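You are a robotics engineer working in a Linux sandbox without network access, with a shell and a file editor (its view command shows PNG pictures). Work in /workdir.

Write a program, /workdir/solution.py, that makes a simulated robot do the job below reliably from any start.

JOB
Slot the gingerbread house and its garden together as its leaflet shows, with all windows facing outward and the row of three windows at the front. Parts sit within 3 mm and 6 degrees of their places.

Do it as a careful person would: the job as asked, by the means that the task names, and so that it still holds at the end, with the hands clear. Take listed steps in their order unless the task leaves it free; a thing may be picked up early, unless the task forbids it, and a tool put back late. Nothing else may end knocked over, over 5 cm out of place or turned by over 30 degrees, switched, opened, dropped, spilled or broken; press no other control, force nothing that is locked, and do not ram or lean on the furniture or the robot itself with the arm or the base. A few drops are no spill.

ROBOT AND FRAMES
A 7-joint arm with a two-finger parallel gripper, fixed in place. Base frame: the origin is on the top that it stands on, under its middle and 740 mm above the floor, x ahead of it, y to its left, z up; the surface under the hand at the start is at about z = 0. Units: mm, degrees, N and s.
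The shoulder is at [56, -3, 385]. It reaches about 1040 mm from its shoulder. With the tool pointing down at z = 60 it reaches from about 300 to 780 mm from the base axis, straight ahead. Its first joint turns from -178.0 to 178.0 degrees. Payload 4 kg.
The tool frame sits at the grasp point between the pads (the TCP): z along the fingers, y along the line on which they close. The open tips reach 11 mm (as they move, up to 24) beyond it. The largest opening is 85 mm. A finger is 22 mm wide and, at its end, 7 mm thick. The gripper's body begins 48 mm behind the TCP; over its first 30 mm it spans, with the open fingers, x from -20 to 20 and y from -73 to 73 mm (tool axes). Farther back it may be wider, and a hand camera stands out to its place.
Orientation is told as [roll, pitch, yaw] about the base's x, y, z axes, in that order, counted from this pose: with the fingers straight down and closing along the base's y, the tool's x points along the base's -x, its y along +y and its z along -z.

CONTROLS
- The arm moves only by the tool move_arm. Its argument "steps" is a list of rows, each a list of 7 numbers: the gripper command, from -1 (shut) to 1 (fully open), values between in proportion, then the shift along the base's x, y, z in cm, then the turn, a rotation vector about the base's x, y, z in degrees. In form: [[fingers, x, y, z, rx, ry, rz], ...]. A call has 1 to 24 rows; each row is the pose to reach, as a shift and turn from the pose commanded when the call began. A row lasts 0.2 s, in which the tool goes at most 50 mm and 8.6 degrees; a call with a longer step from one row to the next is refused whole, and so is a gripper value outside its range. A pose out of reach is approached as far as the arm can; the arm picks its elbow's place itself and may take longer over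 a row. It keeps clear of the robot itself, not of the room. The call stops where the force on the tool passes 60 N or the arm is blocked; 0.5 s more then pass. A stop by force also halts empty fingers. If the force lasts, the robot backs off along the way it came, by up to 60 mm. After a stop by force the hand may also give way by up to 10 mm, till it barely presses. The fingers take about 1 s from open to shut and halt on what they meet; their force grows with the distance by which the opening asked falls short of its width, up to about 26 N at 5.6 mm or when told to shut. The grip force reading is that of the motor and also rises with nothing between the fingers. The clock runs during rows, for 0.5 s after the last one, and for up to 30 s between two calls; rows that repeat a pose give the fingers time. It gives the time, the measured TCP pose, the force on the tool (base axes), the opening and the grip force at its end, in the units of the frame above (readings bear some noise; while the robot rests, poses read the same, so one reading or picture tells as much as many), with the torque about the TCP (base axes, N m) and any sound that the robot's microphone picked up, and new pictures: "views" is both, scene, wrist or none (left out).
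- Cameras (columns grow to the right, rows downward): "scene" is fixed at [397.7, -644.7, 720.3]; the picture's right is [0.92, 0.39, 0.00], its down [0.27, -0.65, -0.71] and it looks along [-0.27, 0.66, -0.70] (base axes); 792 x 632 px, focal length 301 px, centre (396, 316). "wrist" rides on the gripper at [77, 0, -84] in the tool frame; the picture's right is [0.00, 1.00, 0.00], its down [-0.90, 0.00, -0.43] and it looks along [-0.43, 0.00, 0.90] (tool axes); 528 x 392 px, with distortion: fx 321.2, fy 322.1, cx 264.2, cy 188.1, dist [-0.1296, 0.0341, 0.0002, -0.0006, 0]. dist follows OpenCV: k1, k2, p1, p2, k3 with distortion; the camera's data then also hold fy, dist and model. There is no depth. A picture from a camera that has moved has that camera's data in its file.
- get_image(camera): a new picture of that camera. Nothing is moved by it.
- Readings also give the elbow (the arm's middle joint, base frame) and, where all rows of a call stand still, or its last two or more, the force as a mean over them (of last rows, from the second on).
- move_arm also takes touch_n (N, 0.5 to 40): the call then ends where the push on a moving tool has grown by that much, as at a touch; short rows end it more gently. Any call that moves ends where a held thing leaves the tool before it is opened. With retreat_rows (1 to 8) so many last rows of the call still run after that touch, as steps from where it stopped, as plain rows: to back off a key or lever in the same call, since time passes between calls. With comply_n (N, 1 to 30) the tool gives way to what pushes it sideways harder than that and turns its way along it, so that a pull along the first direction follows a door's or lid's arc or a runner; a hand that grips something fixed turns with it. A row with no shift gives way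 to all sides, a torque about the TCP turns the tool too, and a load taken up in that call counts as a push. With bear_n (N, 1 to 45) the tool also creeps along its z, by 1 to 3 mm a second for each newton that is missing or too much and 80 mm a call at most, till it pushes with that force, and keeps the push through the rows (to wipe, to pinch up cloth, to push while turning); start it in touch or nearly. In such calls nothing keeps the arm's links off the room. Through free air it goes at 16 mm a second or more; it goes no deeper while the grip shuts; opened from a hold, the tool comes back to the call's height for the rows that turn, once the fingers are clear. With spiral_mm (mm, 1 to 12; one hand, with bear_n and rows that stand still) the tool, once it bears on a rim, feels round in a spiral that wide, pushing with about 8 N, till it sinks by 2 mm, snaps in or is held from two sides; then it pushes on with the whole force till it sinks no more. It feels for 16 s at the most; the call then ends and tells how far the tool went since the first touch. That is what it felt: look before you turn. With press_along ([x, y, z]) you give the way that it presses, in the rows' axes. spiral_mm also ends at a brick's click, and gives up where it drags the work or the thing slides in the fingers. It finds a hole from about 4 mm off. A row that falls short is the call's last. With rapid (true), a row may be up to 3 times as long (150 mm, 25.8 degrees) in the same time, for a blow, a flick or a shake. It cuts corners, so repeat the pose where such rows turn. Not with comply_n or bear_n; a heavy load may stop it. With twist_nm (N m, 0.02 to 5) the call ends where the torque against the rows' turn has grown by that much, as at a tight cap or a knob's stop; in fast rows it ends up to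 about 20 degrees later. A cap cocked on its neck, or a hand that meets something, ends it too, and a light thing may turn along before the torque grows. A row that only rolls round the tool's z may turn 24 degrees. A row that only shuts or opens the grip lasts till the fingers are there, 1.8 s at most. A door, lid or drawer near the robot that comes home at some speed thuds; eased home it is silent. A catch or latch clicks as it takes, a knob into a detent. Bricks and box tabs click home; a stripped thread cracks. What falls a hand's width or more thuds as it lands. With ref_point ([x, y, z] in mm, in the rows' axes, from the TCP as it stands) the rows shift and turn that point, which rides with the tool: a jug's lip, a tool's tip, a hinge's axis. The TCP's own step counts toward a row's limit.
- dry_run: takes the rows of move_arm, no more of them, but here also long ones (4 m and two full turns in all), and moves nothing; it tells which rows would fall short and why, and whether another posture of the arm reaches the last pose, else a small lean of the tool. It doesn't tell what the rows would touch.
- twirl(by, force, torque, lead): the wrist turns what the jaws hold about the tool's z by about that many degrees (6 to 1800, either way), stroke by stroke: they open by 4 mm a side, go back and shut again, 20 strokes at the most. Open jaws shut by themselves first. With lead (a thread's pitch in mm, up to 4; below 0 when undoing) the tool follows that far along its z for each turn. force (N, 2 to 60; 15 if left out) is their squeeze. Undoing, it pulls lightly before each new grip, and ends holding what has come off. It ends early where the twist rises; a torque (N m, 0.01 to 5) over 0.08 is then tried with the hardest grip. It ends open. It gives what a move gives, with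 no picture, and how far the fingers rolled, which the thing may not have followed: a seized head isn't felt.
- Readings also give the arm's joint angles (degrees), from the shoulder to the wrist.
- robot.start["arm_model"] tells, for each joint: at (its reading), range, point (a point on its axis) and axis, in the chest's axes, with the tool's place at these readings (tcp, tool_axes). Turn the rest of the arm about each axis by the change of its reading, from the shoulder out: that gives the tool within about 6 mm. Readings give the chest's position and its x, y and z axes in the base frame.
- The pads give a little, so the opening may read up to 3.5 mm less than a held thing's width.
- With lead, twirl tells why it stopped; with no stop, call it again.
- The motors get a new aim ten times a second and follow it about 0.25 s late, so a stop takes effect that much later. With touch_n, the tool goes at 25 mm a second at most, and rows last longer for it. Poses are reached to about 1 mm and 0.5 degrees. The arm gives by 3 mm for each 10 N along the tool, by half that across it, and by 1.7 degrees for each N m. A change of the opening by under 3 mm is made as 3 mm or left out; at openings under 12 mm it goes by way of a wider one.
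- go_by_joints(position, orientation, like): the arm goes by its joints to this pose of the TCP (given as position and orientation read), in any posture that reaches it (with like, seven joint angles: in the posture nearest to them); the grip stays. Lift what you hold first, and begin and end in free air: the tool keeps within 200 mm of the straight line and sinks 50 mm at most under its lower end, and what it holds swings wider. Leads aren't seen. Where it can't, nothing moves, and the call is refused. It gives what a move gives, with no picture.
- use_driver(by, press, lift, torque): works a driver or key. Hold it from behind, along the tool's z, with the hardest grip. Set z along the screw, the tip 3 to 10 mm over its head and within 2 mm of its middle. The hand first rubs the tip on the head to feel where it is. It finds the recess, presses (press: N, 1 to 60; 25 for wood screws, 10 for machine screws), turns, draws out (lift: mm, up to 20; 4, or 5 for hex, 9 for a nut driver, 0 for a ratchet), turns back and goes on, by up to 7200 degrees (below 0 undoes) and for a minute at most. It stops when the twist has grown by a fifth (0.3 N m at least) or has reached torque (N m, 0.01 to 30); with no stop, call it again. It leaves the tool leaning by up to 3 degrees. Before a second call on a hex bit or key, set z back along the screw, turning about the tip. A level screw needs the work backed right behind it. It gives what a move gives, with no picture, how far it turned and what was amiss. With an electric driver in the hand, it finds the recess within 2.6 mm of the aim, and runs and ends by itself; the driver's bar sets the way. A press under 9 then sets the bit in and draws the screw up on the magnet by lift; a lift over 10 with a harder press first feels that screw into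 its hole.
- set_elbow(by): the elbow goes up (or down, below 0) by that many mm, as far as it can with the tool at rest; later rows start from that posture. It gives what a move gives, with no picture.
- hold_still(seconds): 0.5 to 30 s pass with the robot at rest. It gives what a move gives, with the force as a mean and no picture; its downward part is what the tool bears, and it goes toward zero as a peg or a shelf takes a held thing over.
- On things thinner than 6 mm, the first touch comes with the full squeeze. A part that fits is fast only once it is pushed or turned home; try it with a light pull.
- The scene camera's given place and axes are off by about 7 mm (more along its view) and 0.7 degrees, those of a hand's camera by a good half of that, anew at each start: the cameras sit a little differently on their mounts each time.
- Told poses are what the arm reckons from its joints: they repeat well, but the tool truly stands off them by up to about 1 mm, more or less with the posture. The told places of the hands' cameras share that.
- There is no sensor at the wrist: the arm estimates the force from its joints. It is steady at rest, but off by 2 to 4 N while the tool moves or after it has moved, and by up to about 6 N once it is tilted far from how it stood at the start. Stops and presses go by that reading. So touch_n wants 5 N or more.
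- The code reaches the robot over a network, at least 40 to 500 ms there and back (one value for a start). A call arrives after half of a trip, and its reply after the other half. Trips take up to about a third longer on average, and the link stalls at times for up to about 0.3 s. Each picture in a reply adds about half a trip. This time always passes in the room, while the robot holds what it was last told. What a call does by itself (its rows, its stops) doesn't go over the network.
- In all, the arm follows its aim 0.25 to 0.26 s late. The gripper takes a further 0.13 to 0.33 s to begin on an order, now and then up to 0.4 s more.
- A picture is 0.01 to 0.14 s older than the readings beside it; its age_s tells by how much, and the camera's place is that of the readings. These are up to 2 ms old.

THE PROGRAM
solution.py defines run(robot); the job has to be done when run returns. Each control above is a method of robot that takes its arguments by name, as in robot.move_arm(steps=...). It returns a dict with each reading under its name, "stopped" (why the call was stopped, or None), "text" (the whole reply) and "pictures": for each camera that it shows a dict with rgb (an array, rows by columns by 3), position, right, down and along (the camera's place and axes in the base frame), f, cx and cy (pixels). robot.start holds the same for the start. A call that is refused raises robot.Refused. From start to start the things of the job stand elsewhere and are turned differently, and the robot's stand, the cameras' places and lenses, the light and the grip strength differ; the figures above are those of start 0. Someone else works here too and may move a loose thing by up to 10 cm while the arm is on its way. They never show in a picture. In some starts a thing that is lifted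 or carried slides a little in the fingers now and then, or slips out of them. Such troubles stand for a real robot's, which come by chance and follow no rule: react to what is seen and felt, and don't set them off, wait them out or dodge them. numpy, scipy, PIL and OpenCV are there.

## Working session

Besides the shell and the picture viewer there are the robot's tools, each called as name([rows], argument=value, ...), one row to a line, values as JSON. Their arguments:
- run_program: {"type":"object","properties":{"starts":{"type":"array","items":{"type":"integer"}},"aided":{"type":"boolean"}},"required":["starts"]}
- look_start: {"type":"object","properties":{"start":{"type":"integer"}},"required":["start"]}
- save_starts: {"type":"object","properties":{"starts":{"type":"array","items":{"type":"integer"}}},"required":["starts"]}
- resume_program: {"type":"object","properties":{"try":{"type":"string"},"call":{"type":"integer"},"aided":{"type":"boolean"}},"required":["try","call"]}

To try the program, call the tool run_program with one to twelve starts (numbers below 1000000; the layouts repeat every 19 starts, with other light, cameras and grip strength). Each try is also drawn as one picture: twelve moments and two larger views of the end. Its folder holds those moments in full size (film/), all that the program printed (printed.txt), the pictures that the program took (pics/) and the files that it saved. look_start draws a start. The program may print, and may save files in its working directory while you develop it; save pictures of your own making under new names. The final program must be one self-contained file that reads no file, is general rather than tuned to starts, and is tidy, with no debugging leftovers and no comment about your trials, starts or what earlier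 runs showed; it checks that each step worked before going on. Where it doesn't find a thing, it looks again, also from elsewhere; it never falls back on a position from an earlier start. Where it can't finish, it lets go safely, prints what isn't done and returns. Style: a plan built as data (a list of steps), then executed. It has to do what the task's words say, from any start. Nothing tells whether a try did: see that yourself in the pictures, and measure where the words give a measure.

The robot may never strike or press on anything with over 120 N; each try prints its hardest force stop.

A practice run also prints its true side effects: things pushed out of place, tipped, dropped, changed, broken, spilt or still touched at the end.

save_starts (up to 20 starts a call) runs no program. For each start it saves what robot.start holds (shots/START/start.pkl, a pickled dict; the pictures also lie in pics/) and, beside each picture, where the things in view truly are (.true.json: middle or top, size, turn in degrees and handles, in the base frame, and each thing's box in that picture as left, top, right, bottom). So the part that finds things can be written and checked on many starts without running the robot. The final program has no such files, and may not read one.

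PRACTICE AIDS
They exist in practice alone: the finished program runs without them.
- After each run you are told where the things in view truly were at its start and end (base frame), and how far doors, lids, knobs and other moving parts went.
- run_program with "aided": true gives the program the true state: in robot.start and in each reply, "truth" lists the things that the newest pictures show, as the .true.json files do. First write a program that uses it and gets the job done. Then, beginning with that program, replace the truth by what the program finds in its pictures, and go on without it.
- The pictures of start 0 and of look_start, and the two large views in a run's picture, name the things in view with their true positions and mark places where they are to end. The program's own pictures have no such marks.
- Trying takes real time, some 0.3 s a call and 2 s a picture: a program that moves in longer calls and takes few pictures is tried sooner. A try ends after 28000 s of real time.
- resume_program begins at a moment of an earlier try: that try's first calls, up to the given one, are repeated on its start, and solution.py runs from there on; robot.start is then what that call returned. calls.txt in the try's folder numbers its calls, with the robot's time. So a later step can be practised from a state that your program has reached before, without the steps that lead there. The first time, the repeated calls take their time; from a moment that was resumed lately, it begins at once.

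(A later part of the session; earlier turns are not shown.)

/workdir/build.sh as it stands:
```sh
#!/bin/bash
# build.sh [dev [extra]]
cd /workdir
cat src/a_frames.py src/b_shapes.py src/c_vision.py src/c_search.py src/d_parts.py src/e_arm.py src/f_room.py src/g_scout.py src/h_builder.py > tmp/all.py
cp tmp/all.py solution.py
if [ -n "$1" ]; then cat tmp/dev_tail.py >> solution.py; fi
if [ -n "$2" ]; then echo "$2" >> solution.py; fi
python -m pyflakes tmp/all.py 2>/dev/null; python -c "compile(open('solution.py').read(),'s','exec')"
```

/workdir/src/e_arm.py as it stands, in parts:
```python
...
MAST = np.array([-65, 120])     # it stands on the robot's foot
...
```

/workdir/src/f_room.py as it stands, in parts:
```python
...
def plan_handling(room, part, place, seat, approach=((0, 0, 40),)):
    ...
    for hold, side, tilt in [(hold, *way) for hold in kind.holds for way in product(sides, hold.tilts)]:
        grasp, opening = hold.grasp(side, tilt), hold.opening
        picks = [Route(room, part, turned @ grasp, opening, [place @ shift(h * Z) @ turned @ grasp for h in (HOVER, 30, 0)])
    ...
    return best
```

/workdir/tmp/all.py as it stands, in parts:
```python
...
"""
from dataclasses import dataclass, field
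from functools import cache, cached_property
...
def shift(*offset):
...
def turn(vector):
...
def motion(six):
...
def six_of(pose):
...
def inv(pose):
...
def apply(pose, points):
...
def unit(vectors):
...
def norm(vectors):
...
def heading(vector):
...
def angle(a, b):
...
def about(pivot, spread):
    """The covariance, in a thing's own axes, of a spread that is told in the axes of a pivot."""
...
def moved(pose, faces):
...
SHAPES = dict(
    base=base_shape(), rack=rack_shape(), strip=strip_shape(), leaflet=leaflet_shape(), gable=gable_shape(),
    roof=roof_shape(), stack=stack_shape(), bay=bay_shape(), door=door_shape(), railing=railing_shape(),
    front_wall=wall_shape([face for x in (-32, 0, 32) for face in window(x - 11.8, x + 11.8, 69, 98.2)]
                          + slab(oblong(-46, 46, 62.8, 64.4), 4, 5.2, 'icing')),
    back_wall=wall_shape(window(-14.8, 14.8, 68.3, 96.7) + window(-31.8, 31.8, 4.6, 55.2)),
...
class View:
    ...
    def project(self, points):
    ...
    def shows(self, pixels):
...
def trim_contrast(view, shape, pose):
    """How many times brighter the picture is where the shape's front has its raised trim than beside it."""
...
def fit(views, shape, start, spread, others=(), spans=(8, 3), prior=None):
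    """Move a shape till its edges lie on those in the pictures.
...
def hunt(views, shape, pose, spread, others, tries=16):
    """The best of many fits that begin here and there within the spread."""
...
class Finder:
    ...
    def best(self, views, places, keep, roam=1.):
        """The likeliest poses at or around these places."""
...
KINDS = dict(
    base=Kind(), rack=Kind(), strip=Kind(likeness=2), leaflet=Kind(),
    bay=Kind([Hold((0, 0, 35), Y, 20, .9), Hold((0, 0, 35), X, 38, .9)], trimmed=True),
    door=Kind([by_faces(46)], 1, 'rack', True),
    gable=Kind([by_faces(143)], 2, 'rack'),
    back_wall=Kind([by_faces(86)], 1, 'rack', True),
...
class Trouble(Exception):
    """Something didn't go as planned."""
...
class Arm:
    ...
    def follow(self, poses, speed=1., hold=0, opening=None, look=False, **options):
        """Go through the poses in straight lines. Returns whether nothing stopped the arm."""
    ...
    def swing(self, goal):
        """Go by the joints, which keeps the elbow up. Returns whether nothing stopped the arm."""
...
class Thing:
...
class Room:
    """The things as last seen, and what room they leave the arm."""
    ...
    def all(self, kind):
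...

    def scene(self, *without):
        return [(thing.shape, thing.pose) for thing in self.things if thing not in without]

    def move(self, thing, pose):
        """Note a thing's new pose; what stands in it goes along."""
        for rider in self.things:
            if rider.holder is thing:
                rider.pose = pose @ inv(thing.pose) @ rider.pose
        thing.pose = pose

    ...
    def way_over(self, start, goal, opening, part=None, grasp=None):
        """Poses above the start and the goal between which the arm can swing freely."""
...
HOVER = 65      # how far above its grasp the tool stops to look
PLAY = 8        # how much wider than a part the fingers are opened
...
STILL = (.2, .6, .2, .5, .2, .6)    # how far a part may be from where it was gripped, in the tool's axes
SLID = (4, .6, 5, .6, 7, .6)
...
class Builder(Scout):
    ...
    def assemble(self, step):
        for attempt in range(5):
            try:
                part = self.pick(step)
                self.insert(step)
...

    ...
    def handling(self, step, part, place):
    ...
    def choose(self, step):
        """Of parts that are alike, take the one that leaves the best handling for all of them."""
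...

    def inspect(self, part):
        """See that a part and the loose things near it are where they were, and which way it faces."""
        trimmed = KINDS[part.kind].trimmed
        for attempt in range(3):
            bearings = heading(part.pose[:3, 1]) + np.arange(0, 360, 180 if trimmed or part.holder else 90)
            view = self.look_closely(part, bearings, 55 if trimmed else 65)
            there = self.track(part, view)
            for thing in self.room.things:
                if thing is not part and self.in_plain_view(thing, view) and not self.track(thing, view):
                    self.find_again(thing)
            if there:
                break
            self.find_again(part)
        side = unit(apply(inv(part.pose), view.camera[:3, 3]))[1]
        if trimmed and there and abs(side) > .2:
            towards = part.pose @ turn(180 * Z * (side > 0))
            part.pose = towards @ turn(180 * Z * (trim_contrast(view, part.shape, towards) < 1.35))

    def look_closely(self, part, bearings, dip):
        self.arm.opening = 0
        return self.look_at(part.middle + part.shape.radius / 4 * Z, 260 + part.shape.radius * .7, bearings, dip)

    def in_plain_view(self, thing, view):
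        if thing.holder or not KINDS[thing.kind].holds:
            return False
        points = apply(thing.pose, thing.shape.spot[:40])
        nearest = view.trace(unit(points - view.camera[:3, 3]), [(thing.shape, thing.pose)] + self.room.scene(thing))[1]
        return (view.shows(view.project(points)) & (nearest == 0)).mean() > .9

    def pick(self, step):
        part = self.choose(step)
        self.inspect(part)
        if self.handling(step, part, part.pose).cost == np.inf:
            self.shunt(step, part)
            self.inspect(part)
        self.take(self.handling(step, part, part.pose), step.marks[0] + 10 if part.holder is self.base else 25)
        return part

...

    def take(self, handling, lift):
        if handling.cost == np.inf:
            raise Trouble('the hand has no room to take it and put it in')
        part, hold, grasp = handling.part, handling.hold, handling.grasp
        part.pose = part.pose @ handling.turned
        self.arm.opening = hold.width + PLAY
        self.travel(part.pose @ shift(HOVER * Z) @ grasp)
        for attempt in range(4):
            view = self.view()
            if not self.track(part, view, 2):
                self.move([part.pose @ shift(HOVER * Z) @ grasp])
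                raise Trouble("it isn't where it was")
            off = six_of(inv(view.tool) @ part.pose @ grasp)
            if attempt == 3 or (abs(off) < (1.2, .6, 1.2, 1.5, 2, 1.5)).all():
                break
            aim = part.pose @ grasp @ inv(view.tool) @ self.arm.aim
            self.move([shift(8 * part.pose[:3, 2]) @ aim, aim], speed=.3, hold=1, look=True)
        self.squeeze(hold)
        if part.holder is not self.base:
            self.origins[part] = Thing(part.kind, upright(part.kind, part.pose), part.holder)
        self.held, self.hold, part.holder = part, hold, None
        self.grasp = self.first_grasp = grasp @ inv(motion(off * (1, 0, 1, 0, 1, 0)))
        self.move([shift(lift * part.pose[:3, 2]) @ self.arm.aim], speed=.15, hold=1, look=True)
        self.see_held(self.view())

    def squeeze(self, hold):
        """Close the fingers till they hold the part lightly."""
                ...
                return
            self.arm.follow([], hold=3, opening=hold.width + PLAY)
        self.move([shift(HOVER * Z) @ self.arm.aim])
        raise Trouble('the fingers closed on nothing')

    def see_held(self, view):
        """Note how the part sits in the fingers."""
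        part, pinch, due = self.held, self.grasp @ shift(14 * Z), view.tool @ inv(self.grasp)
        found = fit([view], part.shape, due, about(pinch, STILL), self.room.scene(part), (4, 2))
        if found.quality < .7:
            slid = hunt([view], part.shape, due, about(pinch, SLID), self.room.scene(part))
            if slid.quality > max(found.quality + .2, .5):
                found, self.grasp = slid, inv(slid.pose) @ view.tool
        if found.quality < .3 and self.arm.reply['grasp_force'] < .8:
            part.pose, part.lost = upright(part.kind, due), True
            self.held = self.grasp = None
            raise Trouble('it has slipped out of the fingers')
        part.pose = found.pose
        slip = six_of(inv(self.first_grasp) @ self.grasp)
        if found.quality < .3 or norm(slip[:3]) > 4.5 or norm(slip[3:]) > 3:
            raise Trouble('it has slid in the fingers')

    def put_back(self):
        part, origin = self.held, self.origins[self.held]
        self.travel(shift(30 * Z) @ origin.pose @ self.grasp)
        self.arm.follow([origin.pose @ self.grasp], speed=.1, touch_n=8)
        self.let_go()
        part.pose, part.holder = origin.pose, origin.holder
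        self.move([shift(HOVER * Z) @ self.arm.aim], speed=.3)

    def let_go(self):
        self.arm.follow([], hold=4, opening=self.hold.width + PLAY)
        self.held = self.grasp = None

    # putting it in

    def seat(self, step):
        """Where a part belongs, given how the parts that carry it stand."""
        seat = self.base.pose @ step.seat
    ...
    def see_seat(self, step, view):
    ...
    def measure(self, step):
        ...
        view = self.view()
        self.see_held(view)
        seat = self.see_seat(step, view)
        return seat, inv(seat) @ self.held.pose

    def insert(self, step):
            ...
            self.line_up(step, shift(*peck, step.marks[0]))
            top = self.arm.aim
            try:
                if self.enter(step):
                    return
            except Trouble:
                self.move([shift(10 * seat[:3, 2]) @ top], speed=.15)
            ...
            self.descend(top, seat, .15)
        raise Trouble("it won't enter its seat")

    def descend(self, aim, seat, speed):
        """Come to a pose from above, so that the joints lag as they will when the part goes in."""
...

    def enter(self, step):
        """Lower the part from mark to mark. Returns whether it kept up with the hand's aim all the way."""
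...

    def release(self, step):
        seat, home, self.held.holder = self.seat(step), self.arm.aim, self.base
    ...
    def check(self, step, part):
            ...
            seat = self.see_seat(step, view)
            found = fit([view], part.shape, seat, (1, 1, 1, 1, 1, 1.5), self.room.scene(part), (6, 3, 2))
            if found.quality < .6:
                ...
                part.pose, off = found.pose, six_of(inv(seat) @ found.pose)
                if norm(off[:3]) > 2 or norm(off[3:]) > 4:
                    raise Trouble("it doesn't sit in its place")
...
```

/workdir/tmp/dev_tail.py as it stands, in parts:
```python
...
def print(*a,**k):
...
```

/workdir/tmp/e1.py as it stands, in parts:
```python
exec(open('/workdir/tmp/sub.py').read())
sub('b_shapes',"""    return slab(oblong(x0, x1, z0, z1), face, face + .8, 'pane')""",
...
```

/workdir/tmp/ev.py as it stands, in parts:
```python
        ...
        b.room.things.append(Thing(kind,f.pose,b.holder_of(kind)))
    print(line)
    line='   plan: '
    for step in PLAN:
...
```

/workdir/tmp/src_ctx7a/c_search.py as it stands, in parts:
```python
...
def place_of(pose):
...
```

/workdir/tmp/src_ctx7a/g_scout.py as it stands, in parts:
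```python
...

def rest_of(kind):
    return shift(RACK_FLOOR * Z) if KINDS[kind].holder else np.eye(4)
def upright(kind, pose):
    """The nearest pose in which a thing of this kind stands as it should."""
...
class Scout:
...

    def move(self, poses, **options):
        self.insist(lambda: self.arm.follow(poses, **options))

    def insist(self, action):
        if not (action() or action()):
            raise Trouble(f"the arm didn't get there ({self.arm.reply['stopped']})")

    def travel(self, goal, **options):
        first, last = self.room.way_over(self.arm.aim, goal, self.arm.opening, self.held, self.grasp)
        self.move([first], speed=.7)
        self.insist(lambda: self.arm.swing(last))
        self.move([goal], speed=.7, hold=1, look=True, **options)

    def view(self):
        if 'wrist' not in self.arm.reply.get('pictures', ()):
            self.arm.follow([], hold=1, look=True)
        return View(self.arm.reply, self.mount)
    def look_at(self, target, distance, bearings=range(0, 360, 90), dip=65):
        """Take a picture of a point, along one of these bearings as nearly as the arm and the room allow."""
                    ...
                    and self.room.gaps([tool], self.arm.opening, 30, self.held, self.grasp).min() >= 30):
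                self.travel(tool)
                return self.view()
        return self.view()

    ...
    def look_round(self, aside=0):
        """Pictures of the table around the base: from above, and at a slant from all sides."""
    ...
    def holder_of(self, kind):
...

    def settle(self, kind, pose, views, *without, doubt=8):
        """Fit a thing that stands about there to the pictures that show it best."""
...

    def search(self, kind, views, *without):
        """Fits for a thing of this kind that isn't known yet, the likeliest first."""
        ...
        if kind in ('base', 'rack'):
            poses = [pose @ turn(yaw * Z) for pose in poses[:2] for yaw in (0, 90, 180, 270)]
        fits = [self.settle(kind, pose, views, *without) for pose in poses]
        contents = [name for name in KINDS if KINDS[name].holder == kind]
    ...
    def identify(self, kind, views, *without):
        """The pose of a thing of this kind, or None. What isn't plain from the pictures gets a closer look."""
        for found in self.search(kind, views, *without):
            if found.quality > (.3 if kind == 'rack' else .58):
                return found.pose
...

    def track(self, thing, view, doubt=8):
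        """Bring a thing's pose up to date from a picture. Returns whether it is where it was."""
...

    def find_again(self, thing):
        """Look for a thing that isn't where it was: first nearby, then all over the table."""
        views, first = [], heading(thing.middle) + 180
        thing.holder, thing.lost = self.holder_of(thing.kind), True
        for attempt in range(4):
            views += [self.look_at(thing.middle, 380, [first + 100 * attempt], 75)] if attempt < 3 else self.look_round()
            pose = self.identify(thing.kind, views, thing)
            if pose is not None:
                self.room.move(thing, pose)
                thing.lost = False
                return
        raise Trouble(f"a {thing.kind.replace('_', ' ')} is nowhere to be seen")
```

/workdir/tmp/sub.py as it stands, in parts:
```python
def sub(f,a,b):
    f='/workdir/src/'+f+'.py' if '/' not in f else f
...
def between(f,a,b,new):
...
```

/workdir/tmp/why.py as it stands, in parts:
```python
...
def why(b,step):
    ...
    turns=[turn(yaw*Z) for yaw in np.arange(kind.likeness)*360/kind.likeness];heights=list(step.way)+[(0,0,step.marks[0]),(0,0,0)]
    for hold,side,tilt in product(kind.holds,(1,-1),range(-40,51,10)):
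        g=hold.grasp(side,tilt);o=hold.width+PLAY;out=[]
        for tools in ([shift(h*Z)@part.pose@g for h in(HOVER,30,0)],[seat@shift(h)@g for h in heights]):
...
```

```bash
cd /workdir; cat > tmp/e2.py <<'EOF'
exec(open('/workdir/tmp/sub.py').read())
g='g_scout';h='h_builder'
between(g,'    def move(self, poses','    def view(self)','''    def move(self, poses, **options):
        if not (self.arm.follow(poses, **options) or self.arm.follow(poses, **options)):
            raise Trouble(f"the arm didn't get there ({self.arm.reply['stopped']})")

    def travel(self, goal):
        """Go up, swing over and come down to a pose. An arm that is stopped backs off and tries again."""
        arm = self.arm
        for _ in range(3):
            first, last = self.room.way_over(arm.aim, goal, arm.opening, self.held, self.grasp)
            if arm.follow([first], speed=.7) and arm.swing(last) and arm.follow([goal], speed=.7, hold=1, look=True):
                return
            away = 50 * unit(arm.aim[:2, 3] - MAST) * (arm.aim[2, 3] > Room.TALLEST)
            arm.follow([shift(*away, 40) @ arm.aim], speed=.3)
        raise Trouble("the arm doesn't get through")

''')
sub(g,'''                self.travel(tool)
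                return self.view()
        return self.view()''','''                with suppress(Trouble):
                    self.travel(tool)
                break
        return self.view()''')
sub('a_frames','from dataclasses','from contextlib import suppress\nfrom dataclasses')
between(g,'    def settle(','    def search(','''    def settle(self, kind, pose, views, *without, doubt=8, prior=None):
        """Fit a thing that stands about there to the pictures that show it best."""
        shape, points = SHAPES[kind], apply(pose, SHAPES[kind].spot[:40])
        views = sorted(views, key=lambda view: -view.shows(view.project(points)).mean() / norm(view.camera[:3, 3] - points[0]))
        leans = angle(pose[:3, 2], Z) > LEANING
        sway = (.35, 3 if leans else .4, .2) if KINDS[kind].holds else (1, .3, .3)
        return fit(views[:4], shape, pose if leans else upright(kind, pose), (doubt, doubt, *sway, max(doubt, 2)),
                   self.room.scene(*without), (6, 3, 2) if shape.radius < 150 else (20, 10, 4, 3), prior)

''')
sub(g,'def rest_of(kind):','LEANING = 3.5       # a thing that is tilted by more than this leans on something\n\n\ndef rest_of(kind):')
sub(g,'''            poses = [pose @ turn(yaw * Z) for pose in poses[:2] for yaw in (0, 90, 180, 270)]
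''','''            poses = [pose @ turn(yaw * Z) @ shift(aside * Y) for pose in poses[:2] for yaw in (0, 90, 180, 270)
                     for aside in ((0, -18, 18) if kind == 'rack' else (0,))]
''')
between(g,'    def track(','    def find_again(','''    def track(self, thing, view, doubt=8, prior=None):
        """Bring a thing's pose up to date from a picture. Returns whether it is where it was."""
        if thing.holder is self.base:
            found = fit([view], thing.shape, thing.pose, (.7, 1, .7, 1, .5, 1), self.room.scene(thing), (6, 3, 2), prior)
        else:
            found = self.settle(thing.kind, thing.pose, [view], thing, doubt=doubt, prior=prior)
            if found.quality < .5 and KINDS[thing.kind].holder == 'rack' and prior is None:
                leaning = [self.settle(thing.kind, upright(thing.kind, thing.pose) @ shift(.7 * Z) @ turn(lean * X), [view], thing)
                           for lean in (-9, 9)]
                found = max(found, *leaning, key=lambda other: other.quality + .2 * (other is found))
        if found.quality > .4:
            self.room.move(thing, found.pose)
        return found.quality > .4

    def relocate(self, thing, views):
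        """Search the pictures for a thing that has been moved. Returns whether it was found."""
        pose = self.identify(thing.kind, views, thing, *self.room.riders(thing))
        if pose is not None:
            self.room.move(thing, pose)
            thing.lost = False
        return pose is not None

''')
s=open('/workdir/src/g_scout.py').read();i=s.index('    def find_again(')
open('/workdir/src/g_scout.py','w').write(s[:i]+'''    def find_again(self, thing):
        """Look for a thing that isn't where it was: first nearby, then all over the table."""
        views, first = [], heading(thing.middle) + 180
        thing.holder, thing.lost = self.holder_of(thing.kind), True
        for turned in (0, 100, 200):
            views.append(self.look_at(thing.middle, 350 + thing.shape.radius, [first + turned], 75))
            if self.relocate(thing, views):
                return
        views += self.look_round()
        if thing.holder:
            self.relocate(thing.holder, views)
        if not self.relocate(thing, views):
            raise Trouble(f"a {thing.kind.replace('_', ' ')} is nowhere to be seen")


''')
sub('f_room','''        for rider in self.things:
            if rider.holder is thing:
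                rider.pose = pose @ inv(thing.pose) @ rider.pose
''','''        for rider in self.riders(thing):
            rider.pose = pose @ inv(thing.pose) @ rider.pose
''')
sub('f_room','''    def scene(self''','''    def riders(self, holder):
        return [thing for thing in self.things if thing.holder is holder]

    def scene(self''')

# builder
sub(h,'''        for attempt in range(5):
            try:
                part = self.pick(step)''','''        for _ in range(5):
            try:
                if self.base.lost:
                    self.find_again(self.base)
                part = self.pick(step)''')
between(h,'    def inspect(','    def look_closely(','''    def inspect(self, part):
        """See that a part and the loose things near it are where they were, and which way it faces."""
        trims, sides = KINDS[part.kind].trims, (0, 180) if KINDS[part.kind].trims or part.holder else (0, 90, 180, 270)
        for _ in range(3):
            view = self.look_closely(part, heading(part.pose[:3, 1]) + np.array(sides), 55 if trims else 65)
            there = self.track(part, view)
            for thing in self.room.things:
                if thing is not part and self.in_plain_view(thing, view) and not self.track(thing, view):
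                    self.find_again(thing)
            if not there:
                self.find_again(part)
            elif not trims or self.read_trim(part, view):
                return
            else:
                sides = (0,)

    def read_trim(self, part, view):
        """Tell by its trim which way a part faces, and which of the walls it is. Returns whether the picture settles that."""
        side = unit(apply(inv(part.pose), view.camera[:3, 3]))[1]
        if abs(side) < .2:
            return False
        towards = part.pose @ turn(180 * Z * (side > 0))
        twins = [twin for kind in KINDS[part.kind].trims for twin in self.room.all(kind) if twin not in self.placed.values()]
        contrasts = [trim_contrast(view, twin.shape, towards) for twin in twins]
        if max(contrasts) < 1.35:
            part.pose = towards @ turn(180 * Z)
            return len(twins) == 1
        twin = twins[np.argmax(contrasts)]
        part.pose, part.kind, twin.kind = towards, twin.kind, part.kind
        return True

''')
sub(h,'''        self.inspect(part)
        if self.handling(''','''        self.inspect(part)
        if part.kind != step.kind:
            part = self.choose(step)
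            self.inspect(part)
        if self.handling(''')
between(h,'    def take(','    def squeeze(','''    def take(self, handling, lift):
        if handling.cost == np.inf:
            raise Trouble('the hand has no room to take it and put it in')
        part, hold, grasp = handling.part, handling.hold, handling.grasp
        seen = part.pose = part.pose @ handling.turned
        self.arm.opening = hold.opening
        self.travel(part.pose @ shift(HOVER * Z) @ grasp)
        for attempt in range(4):
            view = self.view()
            if not self.track(part, view, 1.2, seen):
                self.move([seen @ shift(HOVER * Z) @ grasp], speed=.3)
                raise Trouble("it isn't where it was")
            off = six_of(inv(view.tool) @ part.pose @ grasp)
            if attempt == 3 or (abs(off) < (1.2, .6, 1.2, 1.5, 2, 1.5)).all():
                break
            aim = part.pose @ grasp @ inv(view.tool) @ self.arm.aim
            self.move([shift(8 * part.pose[:3, 2]) @ aim, aim], speed=.3, hold=1, look=True)
        self.squeeze(hold)
        self.grasp = self.first_grasp = grasp @ inv(motion(off * (1, 0, 1, 0, 1, 0)))
        if part.holder is not self.base:
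            self.origins[part] = Thing(part.kind, self.arm.aim @ inv(self.grasp), part.holder)
        self.held, self.hold, part.holder = part, hold, None
        self.move([shift(lift * part.pose[:3, 2]) @ self.arm.aim], speed=.15, hold=1, look=True)
        self.see_held(self.view())

''')
sub(h,'opening=hold.width + PLAY)\n        self.move','opening=hold.opening)\n        self.move')
between(h,'    def see_held(','    # putting it in','''    def see_held(self, view):
        """Note how the part sits in the fingers. Returns whether the picture shows that."""
        part, pinch, due = self.held, self.grasp @ shift(14 * Z), view.tool @ inv(self.grasp)
        found = fit([view], part.shape, due, about(pinch, STILL), self.room.scene(part), (4, 2))
        if found.quality < .7:
            slid = hunt([view], part.shape, due, about(pinch, SLID), self.room.scene(part))
            if slid.quality > max(found.quality + .2, .5):
                found, self.grasp = slid, inv(slid.pose) @ view.tool
        if found.quality < .3 and self.arm.reply['grasp_force'] < .8:
            part.pose, part.lost = upright(part.kind, due), True
            self.held = self.grasp = None
            raise Trouble('it has slipped out of the fingers')
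        part.pose = found.pose
        return found.quality > .3

    def put_back(self):
        """Set the held part down where it came from, feeling for the groove or hole that it stood in."""
        part, origin = self.held, self.origins[self.held]
        self.travel(origin.pose @ shift(30 * Z) @ self.grasp)
        for aside in (0, 0, 1, -1, 2, -2, 3, -3):
            self.descend(origin.pose @ shift(0, aside, 15) @ self.grasp, origin.pose, .15)
            self.see_held(self.view())
            if self.enter(origin.pose, (7,)):
                break
        self.let_go()
        part.pose, part.holder = origin.pose, origin.holder
        self.move([shift(HOVER * Z) @ self.arm.aim], speed=.3)

    def let_go(self):
        self.arm.follow([], hold=4, opening=self.hold.opening)
        self.held = self.grasp = None

''')
sub(h,'''        self.see_held(view)
        seat = self.see_seat(step, view)
''','''        seen, slip = self.see_held(view), six_of(inv(self.first_grasp) @ self.grasp)
        if not seen or norm(slip[:3]) > 10 or norm(slip[3:]) > 12:
            raise Trouble('it has slid in the fingers')
        seat = self.see_seat(step, view)
''')
between(h,'''            top = self.arm.aim
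            try:''','''        raise Trouble("it won't enter''','''            top = self.arm.aim
            if self.enter(self.seat(step), step.marks[1:]):
                return
            self.descend(top, seat, .15)
''')
between(h,'    def enter(','    def release(','''    def enter(self, seat, marks):
        """Lower the part from mark to mark and home. Returns whether it kept up with the hand's aim all the way."""
        top, height = self.arm.aim, (inv(seat) @ self.held.pose)[2, 3]
        for mark in marks + (0,):
            self.arm.follow([shift((mark - height) * seat[:3, 2]) @ top], speed=.08, hold=1, look=True, touch_n=8)
            if not self.see_held(self.view()) or (inv(seat) @ self.held.pose)[2, 3] - mark > (1.4 if mark else 2.5):
                return False
        return True

''')
sub(h,'seat, (1, 1, 1, 1, 1, 1.5), self','seat, (.4, .4, 2, 2, 2, 1.5), self')
sub(h,'norm(off[:3]) > 2 or norm(off[3:]) > 4:','norm(off[:3]) > 2.2 or norm(off[3:]) > 4.5:')
sub('/workdir/tmp/why.py','hold.width+PLAY','hold.opening')
sub('/workdir/tmp/why.py','range(-40,51,10)):','range(-40,51,10)):\n        if tilt not in hold.tilts: continue')
EOF
python tmp/e2.py && ./build.sh dev && grep -n "PLAY\|trimmed" tmp/all.py; ls runs
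```

```text
002_start1
003_start1
004_start1
005_start1
006_start1
007_start1
008_start1
009_start1
010_start20
011_start39
012_start1
013_start1
014_start0
014_start10
014_start13
014_start16
014_start18
014_start3
014_start4
014_start7
015_start16
015_start18
015_start9
016_start0
016_start1
016_start2
016_start3
016_start5
016_start8
017_start1
017_start8
018_start1
018_start2
018_start5
018_start8
019_start10
019_start11
019_start3
019_start4
019_start6
019_start7
019_start8
019_start9
```

```bash
cd /workdir; export OMP_NUM_THREADS=1; (timeout 560 python tmp/ev.py 019_start4 019_start3 019_start6 019_start7 > tmp/ev1.txt 2>&1 &) ; sleep 2; timeout 560 python tmp/ev.py 019_start8 019_start9 019_start10 019_start11 > tmp/ev2.txt 2>&1; sleep 5; cat tmp/ev1.txt tmp/ev2.txt
```

```text
start4: leafl 83/56 leafl 27/59(11/52) rack 37/67 strip 82/89(28/66) gable 72/86 gable 79/79(21/67) front 71/81(51/80) back_ 80/77(43/68) roof 82/84 roof 82/83(18/56) lamp 77/85(1/28) trunk 75/85(16/61) crown 88/92(17/65) door 85/89(7/54) bay 87/82 raili 85/87 raili 87/84(34/73) pilla 86/70(16/46) stack 64/77 stack 62/72 pot 70/66 pot 61/59(45/39) 
   plan: bay 1/10 door 1/10 gabl 0/10 gabl 2/30 back 1/10 fron 1/10 roof 5/40 roof 1/0 stac 1/0 stac 1/0 pot 2/0 pot 2/0 trun 3/30 crow 4/10 rail 3/10 rail 3/10 pill 1/0 lamp 0/10 
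Traceback (most recent call last):
  File "/workdir/tmp/ev.py", line 9, in <module>
    F=b.search(kind,V);f=F[0];e=[six_of(inv(p)@f.pose) for k,p in T if k==kind];e=min(e,key=lambda e:norm(e[:2]),default=None)
                         ~^^^
IndexError: list index out of range
start8: leafl 82/52 leafl 85/63(37/52) rack 63/72 strip 76/88(13/67) gable 78/84 gable 80/79(13/58) front 79/78(70/81) back_ 84/75(47/75) roof 81/85 roof 79/78(30/53) lamp 89/87(2/30) trunk 74/90(16/62) crown 93/89(23/66) door 88/87(7/55) bay 60/77 BAD[  -1.    0. -180.] raili 79/86 raili 73/87(32/71) pilla 88/63(36/36) stack 80/79 stack 64/83 pot 66/68 pot 53/66(23/49) 
   plan: bay 6/-10 door 1/0 gabl 4/30 gabl 1/10 back 1/10 fron 2/0 roof 2/20 roof 0/0 stac 1/10 stac 1/0 pot 2/0 pot 2/-10 trun 6/30 crow 4/10 rail 2/0 rail 2/0 pill 2/20 lamp 1/10 
start9: leafl 61/69 leafl 56/48(11/55) rack 53/68 strip 74/89(17/72) gable 80/85 gable 61/79(18/62) front 73/82(74/77) back_ 89/79(49/65) roof 83/84 roof 82/84(5/55) lamp 86/87(4/35) trunk 83/83(15/59) crown 90/92(16/64) door 87/87(8/63) BAD[  0.   1. 179.] bay 58/84 raili 85/89 raili 86/88(40/73) pilla 96/72(18/49) stack 62/83 stack 59/81 pot 69/69 pot 68/68(26/46) 
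   plan: bay 1/-10 door 1/0 gabl 1/10 gabl 4/40 back 2/10 fron 1/10 roof 2/20 roof 0/0 stac 1/10 stac 1/0 pot 2/10 pot 2/0 trun 3/30 crow 4/20 rail 2/0 rail 2/0 pill 1/0 lamp 1/10 
start10: leafl 86/69 leafl 58/59(9/46) rack 54/69 strip 80/92(20/71) gable 82/79 gable 78/79(11/61) front 77/80(78/76) BAD[160.  -2. 180.] back_ 58/74(46/67) BAD[-159.    0.  180.] roof 84/83 roof 82/84(12/58) lamp 86/80(1/33) trunk 74/88(12/59) crown 91/88(9/61) door 89/92(10/51) bay 67/83 raili 89/87 raili 88/87(40/73) pilla 92/72(25/44) stack 78/82 stack 85/69 pot 78/67 pot 74/61(23/45) 
   plan: bay 1/0 door 1/0 gabl 1/20 gabl 3/30 back 2/10 fron 2/10 roof 4/-20 roof inf/NONE stac 1/0 stac 4/30 pot 4/30 pot 2/-10 trun 3/30 crow 4/20 rail 3/0 rail 2/0 pill 1/0 lamp 1/10 
start11: leafl 63/61 leafl 23/62(3/47) rack 49/65 strip 74/84(14/72) gable 73/82 gable 63/76(16/56) front 68/83(60/80) back_ 79/79(52/61) roof 78/85 roof 78/85(17/51) lamp 79/80(2/28) trunk 66/86(12/58) crown 82/90 door 78/90(10/62) bay 55/72 BAD[ -1.   0. 179.] raili 79/87 raili 71/84(34/74) pilla 91/64(17/48) stack 59/77 stack 52/72 pot 55/60 pot 21/28(1/21) BAD[  26. 1013.   81.] 
   plan: bay 1/10 door 1/10 gabl 0/0 gabl 1/20 back 1/10 fron 1/0 roof 7/30 roof 0/0 stac 0/0 stac 1/10 pot 2/0 pot 8/50 trun 3/30 crow 4/10 rail 3/10 rail 3/0 pill 1/0 lamp 0/10 
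```

```bash
cd /workdir; export OMP_NUM_THREADS=1; python - <<'EOF'
exec(open('/workdir/tmp/sub.py').read())
sub('/workdir/tmp/ev.py','F=b.search(kind,V);f=F[0];','F=b.search(kind,V)\n        if not F: continue\n        f=F[0];')
sub('/workdir/tmp/ev.py',"    print(line)\n    line='   plan: '","    rk=b.room.all('rack')[0];print(line,place_of(rk.pose).round(),[round(float((inv(rk.pose)@t.pose)[1,3])) for t in b.room.riders(rk)])\n    line='   plan: '")
EOF
(timeout 560 python tmp/ev.py 019_start4 019_start3 019_start6 019_start7 > tmp/ev1.txt 2>&1 &) ; sleep 2; timeout 560 python tmp/ev.py 016_start0 016_start1 016_start2 016_start5 > tmp/ev2.txt 2>&1; sleep 15; cat tmp/ev1.txt tmp/ev2.txt
```

```text
start4: leafl 83/56 leafl 27/59(11/52) rack 37/67 strip 82/89(28/66) gable 72/86 gable 79/79(21/67) front 71/81(51/80) back_ 80/77(43/68) roof 82/84 roof 82/83(18/56) lamp 77/85(1/28) trunk 75/85(16/61) crown 88/92(17/65) door 85/89(7/54) bay 87/82 raili 85/87 raili 87/84(34/73) pilla 86/70(16/46) stack 64/77 stack 62/72 pot 70/66 pot 61/59(45/39)  [ 144. -360.   31.] [130, 129, 36, 36, -55, -56, -131, -129, -130]
   plan: bay 1/10 door 1/10 gabl 0/10 gabl 2/30 back 1/10 fron 1/10 roof 5/40 roof 1/0 stac 1/0 stac 1/0 pot 2/0 pot 2/0 trun 3/30 crow 4/10 rail 3/10 rail 3/10 pill 1/0 lamp 0/10 
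start3: leafl 74/70 leafl 52/74(18/57) rack 38/69 strip 75/72 gable 73/79 gable 66/81(17/62) front 73/86(53/79) back_ 72/87(43/67) roof 78/82 roof 78/79(12/60) lamp 88/83(4/37) trunk 87/90(14/68) crown 87/88(20/63) door 80/88(8/56) BAD[  -1.    1. -179.] bay 61/68(3/57) raili 86/87 raili 83/86(37/70) pilla 95/74(28/49) stack 66/84 pot 60/68 pot 63/68(21/50)  [408. 139. 144.] [129, 130, 35, 36, -54, -53, -129, -129, -128]
Traceback (most recent call last):
  File "/workdir/tmp/ev.py", line 21, in <module>
    p=b.choose(step);h=b.handling(step,p,p.pose)
  File "/workdir/tmp/all_dv.py", line 1335, in choose
    best = min(choices, key=lambda choice: choice[0].cost + sum(min(later.cost, 1000) for later in choice[1:]))[0]
           ~~~^^^^^^^^^^^^^^^^^^^^^^^^^^^^^^^^^^^^^^^^^^^^^^^^^^^^^^^^^^^^^^^^^^^^^^^^^^^^^^^^^^^^^^^^^^^^^^^^^
  File "/workdir/tmp/all_dv.py", line 1335, in <lambda>
    best = min(choices, key=lambda choice: choice[0].cost + sum(min(later.cost, 1000) for later in choice[1:]))[0]
                                           ~~~~~~^^^
IndexError: list index out of range
start0: leafl 84/58 leafl 33/35 rack 61/72 strip 84/85(20/73) gable 82/81 gable 79/79(20/52) front 71/79(42/78) back_ 76/81(49/59) roof 84/87 roof 85/85(12/61) lamp 88/75(4/37) trunk 79/87(14/64) crown 83/93(19/71) door 79/88(10/60) bay 74/51(4/50) raili 83/81 raili 82/74(52/74) pilla 91/70(20/45) stack 71/78 stack 76/75 pot 82/70 pot 76/71(43/41)  [ 143. -380.   27.] [129, 129, 35, 35, -54, -55, -129, -130, -129]
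   plan: bay 2/20 door 1/10 gabl 2/20 gabl 0/0 back 1/10 fron 1/0 roof 4/40 roof 1/10 stac 1/0 stac 1/0 pot 2/0 pot 2/0 trun 3/30 crow 4/10 rail 2/0 rail 2/0 pill 1/0 lamp 0/10 
start1: leafl 84/49 leafl 85/67(16/54) rack 40/67 strip 78/82(28/63) gable 75/86 gable 72/81(14/65) front 67/84(55/63) back_ 75/74(33/63) BAD[ 0.  4. -0.] roof 81/82 roof 76/79(44/58) lamp 85/82(2/31) trunk 77/89(12/59) crown 79/85(10/59) door 81/85(8/49) bay 80/80(25/55) raili 85/86 raili 81/89(34/73) pilla 90/70(22/47) stack 68/77 stack 62/77 pot 77/69 pot 74/69(28/40)  [ 188. -360.   46.] [129, 128, 33, 39, -54, -54, -130, -130, -129]
   plan: bay 1/0 door 1/0 gabl 0/0 gabl 1/20 back 1/10 fron 1/0 roof 3/30 roof 1/0 stac 1/20 stac 1/0 pot 2/0 pot 2/0 trun 3/30 crow 4/10 rail 3/10 rail 3/10 pill 1/0 lamp 0/10 
start2: leafl 57/58 leafl 49/53(46/53) rack 34/64 strip 80/87(17/71) gable 70/86 gable 68/78(14/62) front 74/85(59/78) back_ 78/87(45/60) roof 81/83 roof 78/82(18/54) lamp 82/81(3/36) trunk 78/88(11/60) crown 91/90(9/53) door 75/87(8/58) BAD[  -1.    2. -178.] bay 77/85 raili 78/88 raili 73/87(32/71) pilla 87/65(23/43) stack 56/81 stack 54/79 pot 65/68 pot 62/67(30/40)  [ 157. -378.   49.] [130, 129, 35, 38, -54, -54, -127, -129, -129]
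   plan: bay 1/10 door 1/10 gabl 0/0 gabl 1/20 back 1/10 fron 1/0 roof 4/40 roof 0/0 stac 1/0 stac 0/0 pot 2/0 pot 2/0 trun 3/30 crow 4/10 rail 5/10 rail 4/10 pill 1/0 lamp 0/10 
start5: leafl 76/59 leafl 12/49(3/58) rack 39/71 strip 82/76(27/58) gable 72/85 gable 64/81(13/61) front 70/82(46/82) back_ 81/80(47/63) roof 84/84 roof 84/84(34/39) lamp 84/79(4/35) trunk 85/87(11/65) crown 84/86(25/63) door 79/91(7/57) bay 79/86 raili 85/84 raili 77/86(37/72) pilla 96/70(26/41) stack 74/80 stack 65/83 pot 77/68 pot 74/68(18/43)  [353. 181. 133.] [129, 129, 36, 36, -53, -56, -129, -129, -128]
   plan: bay 1/0 door 1/0 gabl 1/10 gabl 4/40 back 2/10 fron 1/10 roof inf/NONE roof 1/0 stac 1/10 stac 2/-10 pot 3/20 pot 3/10 trun 3/30 crow 4/20 rail 3/10 rail 3/10 pill 1/0 lamp 3/20 
```

```bash
cd /workdir; ./build.sh dev "PLAN_ALL=list(PLAN)
_sv=Scout.survey
def _sv2(s):
    _sv(s);PLAN[:]=[STEPS[n] for n in ('left railing','right railing','pillar box','lamp post')]
Scout.survey=_sv2"; tail -5 solution.py
```

```text
PLAN_ALL=list(PLAN)
_sv=Scout.survey
def _sv2(s):
    _sv(s);PLAN[:]=[STEPS[n] for n in ('left railing','right railing','pillar box','lamp post')]
Scout.survey=_sv2
```

```bash
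cd /workdir; python - <<'EOF'
exec(open('/workdir/tmp/sub.py').read())
sub('g_scout',"(.3 if kind == 'rack' else .58)","(.2 if kind == 'rack' else .58)")
EOF
./build.sh dev "_sv=Scout.survey
def _sv2(s):
    _sv(s);PLAN[:]=[STEPS[n] for n in ('left railing','right railing','pillar box','lamp post')]
Scout.survey=_sv2"
```

```text
(no output)
```

run_program(starts=[12,14,15], aided=true)

```text
start 12: the program ran to its end; ended at 568 s after 234 calls; force stops 0; side effects: none; picture: runs/020_start12/film.png
truly, at the start (base frame, mm): gingerbread base middle [393.0, 284.0, 12.0], turned 87.0 degrees; gingerbread gable middle [261.0, -113.0, 95.0], turned 86.0 degrees; gingerbread gable middle [271.0, 43.0, 95.0], turned 86.0 degrees; gingerbread front wall middle [355.0, -121.0, 60.0], turned 86.0 degrees; gingerbread back wall middle [366.0, 39.0, 60.0], turned 86.0 degrees; gingerbread roof middle [390.0, 477.0, 14.0], turned 0.0 degrees; chimney stack middle [385.0, 608.0, 15.0], turned -76.0 degrees; wafer chimney pot middle [437.0, 703.0, 15.0], turned 176.0 degrees; biscuit railing middle [519.0, -151.0, 24.0], turned 86.0 degrees; gingerbread roof middle [195.0, 505.0, 14.0], turned -95.0 degrees; chimney stack middle [529.0, 586.0, 15.0], turned 62.0 degrees; wafer chimney pot middle [486.0, 665.0, 15.0], turned 43.0 degrees; biscuit railing middle [525.0, -51.0, 24.0], turned 86.0 degrees; iced biscuit door middle [532.0, 48.0, 39.0], turned 86.0 degrees; gingerbread bay window middle [311.0, 617.0, 28.0], turned -65.0 degrees; tree trunk biscuit middle [447.0, -102.0, 43.0], turned 86.0 degrees
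truly, at the end (base frame, mm): gingerbread base middle [393.0, 284.0, 12.0], turned 87.0 degrees; gingerbread gable middle [261.0, -113.0, 95.0], turned 86.0 degrees; gingerbread gable middle [271.0, 43.0, 95.0], turned 86.0 degrees; gingerbread front wall middle [355.0, -121.0, 60.0], turned 86.0 degrees; gingerbread back wall middle [366.0, 39.0, 60.0], turned 86.0 degrees; gingerbread roof middle [390.0, 477.0, 14.0], turned 0.0 degrees; chimney stack middle [385.0, 608.0, 15.0], turned -76.0 degrees; wafer chimney pot middle [437.0, 703.0, 15.0], turned 176.0 degrees; biscuit railing middle [488.0, 259.0, 31.0], turned -93.0 degrees; gingerbread roof middle [195.0, 505.0, 14.0], turned -95.0 degrees; chimney stack middle [529.0, 586.0, 15.0], turned 62.0 degrees; wafer chimney pot middle [486.0, 665.0, 15.0], turned 43.0 degrees; biscuit railing middle [491.0, 327.0, 31.0], turned 87.0 degrees; iced biscuit door middle [532.0, 48.0, 39.0], turned 86.0 degrees; gingerbread bay window middle [311.0, 617.0, 28.0], turned -65.0 degrees; tree trunk biscuit middle [447.0, -102.0, 43.0], turned 86.0 degrees
right railing: it doesn't sit in its place
placed 4 calls 232 pics 101 sim 567.3 real 519 cpu 59

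start 14: the program ran to its end; ended at 449 s after 181 calls; force stops 0; side effects: none; picture: runs/020_start14/film.png
truly, at the start (base frame, mm): gingerbread base middle [331.0, 289.0, 12.0], turned 86.0 degrees; gingerbread gable middle [256.0, -133.0, 95.0], turned 83.0 degrees; gingerbread gable middle [275.0, 22.0, 95.0], turned 83.0 degrees; gingerbread front wall middle [350.0, -147.0, 60.0], turned 83.0 degrees; gingerbread back wall middle [369.0, 12.0, 60.0], turned 83.0 degrees; gingerbread roof middle [356.0, 524.0, 14.0], turned 94.0 degrees; chimney stack middle [484.0, 484.0, 15.0], turned 70.0 degrees; wafer chimney pot middle [313.0, 633.0, 15.0], turned 104.0 degrees; biscuit railing middle [511.0, -186.0, 24.0], turned 83.0 degrees; gingerbread roof middle [216.0, 560.0, 14.0], turned 88.0 degrees; chimney stack middle [533.0, 286.0, 15.0], turned 1.0 degrees; wafer chimney pot middle [462.0, 626.0, 15.0], turned 105.0 degrees; biscuit railing middle [523.0, -87.0, 24.0], turned 83.0 degrees; iced biscuit door middle [535.0, 12.0, 39.0], turned 83.0 degrees; gingerbread bay window middle [495.0, 696.0, 28.0], turned 17.0 degrees; tree trunk biscuit middle [442.0, -133.0, 43.0], turned 83.0 degrees
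truly, at the end (base frame, mm): gingerbread base middle [331.0, 289.0, 12.0], turned 86.0 degrees; gingerbread gable middle [256.0, -133.0, 95.0], turned 83.0 degrees; gingerbread gable middle [275.0, 22.0, 95.0], turned 83.0 degrees; gingerbread front wall middle [350.0, -147.0, 60.0], turned 83.0 degrees; gingerbread back wall middle [369.0, 12.0, 60.0], turned 83.0 degrees; gingerbread roof middle [356.0, 524.0, 14.0], turned 94.0 degrees; chimney stack middle [484.0, 484.0, 15.0], turned 70.0 degrees; wafer chimney pot middle [313.0, 633.0, 15.0], turned 104.0 degrees; biscuit railing middle [431.0, 330.0, 31.0], turned -94.0 degrees; gingerbread roof middle [216.0, 560.0, 14.0], turned 88.0 degrees; chimney stack middle [533.0, 286.0, 15.0], turned 1.0 degrees; wafer chimney pot middle [462.0, 626.0, 15.0], turned 105.0 degrees; biscuit railing middle [426.0, 262.0, 31.0], turned -94.0 degrees; iced biscuit door middle [535.0, 12.0, 39.0], turned 83.0 degrees; gingerbread bay window middle [495.0, 696.0, 28.0], turned 17.0 degrees; tree trunk biscuit middle [442.0, -133.0, 43.0], turned 83.0 degrees
placed 4 calls 179 pics 70 sim 448.4 real 417 cpu 46

start 15: the program ran to its end; ended at 396 s after 188 calls; force stops 0; side effects: none; picture: runs/020_start15/film.png
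truly, at the start (base frame, mm): gingerbread base middle [392.0, -131.0, 12.0], turned 45.0 degrees; gingerbread gable middle [23.0, -297.0, 95.0], turned 27.0 degrees; gingerbread gable middle [162.0, -225.0, 95.0], turned 27.0 degrees; gingerbread front wall middle [65.0, -382.0, 60.0], turned 27.0 degrees; gingerbread back wall middle [207.0, -308.0, 60.0], turned 27.0 degrees; gingerbread roof middle [557.0, 50.0, 14.0], turned 45.0 degrees; chimney stack middle [609.0, -79.0, 15.0], turned -56.0 degrees; wafer chimney pot middle [645.0, -129.0, 15.0], turned -21.0 degrees; biscuit railing middle [124.0, -538.0, 24.0], turned 27.0 degrees; gingerbread roof middle [482.0, 122.0, 14.0], turned -130.0 degrees; chimney stack middle [762.0, 34.0, 15.0], turned 93.0 degrees; wafer chimney pot middle [712.0, 77.0, 15.0], turned -146.0 degrees; biscuit railing middle [212.0, -492.0, 24.0], turned 27.0 degrees; iced biscuit door middle [301.0, -446.0, 39.0], turned 27.0 degrees; gingerbread bay window middle [653.0, -23.0, 28.0], turned -40.0 degrees; tree trunk biscuit middle [129.0, -451.0, 43.0], turned 27.0 degrees
truly, at the end (base frame, mm): gingerbread base middle [392.0, -131.0, 12.0], turned 45.0 degrees; gingerbread gable middle [23.0, -297.0, 95.0], turned 27.0 degrees; gingerbread gable middle [162.0, -225.0, 95.0], turned 27.0 degrees; gingerbread front wall middle [65.0, -382.0, 60.0], turned 27.0 degrees; gingerbread back wall middle [207.0, -308.0, 60.0], turned 27.0 degrees; gingerbread roof middle [557.0, 50.0, 14.0], turned 45.0 degrees; chimney stack middle [609.0, -79.0, 15.0], turned -56.0 degrees; wafer chimney pot middle [645.0, -129.0, 15.0], turned -21.0 degrees; biscuit railing middle [495.0, -165.0, 31.0], turned -135.0 degrees; gingerbread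 roof middle [482.0, 122.0, 14.0], turned -130.0 degrees; chimney stack middle [762.0, 34.0, 15.0], turned 93.0 degrees; wafer chimney pot middle [712.0, 77.0, 15.0], turned -146.0 degrees; biscuit railing middle [447.0, -213.0, 31.0], turned -135.0 degrees; iced biscuit door middle [301.0, -446.0, 39.0], turned 27.0 degrees; gingerbread bay window middle [653.0, -23.0, 28.0], turned -40.0 degrees; tree trunk biscuit middle [129.0, -451.0, 43.0], turned 27.0 degrees
placed 4 calls 185 pics 74 sim 395.8 real 407 cpu 48
```

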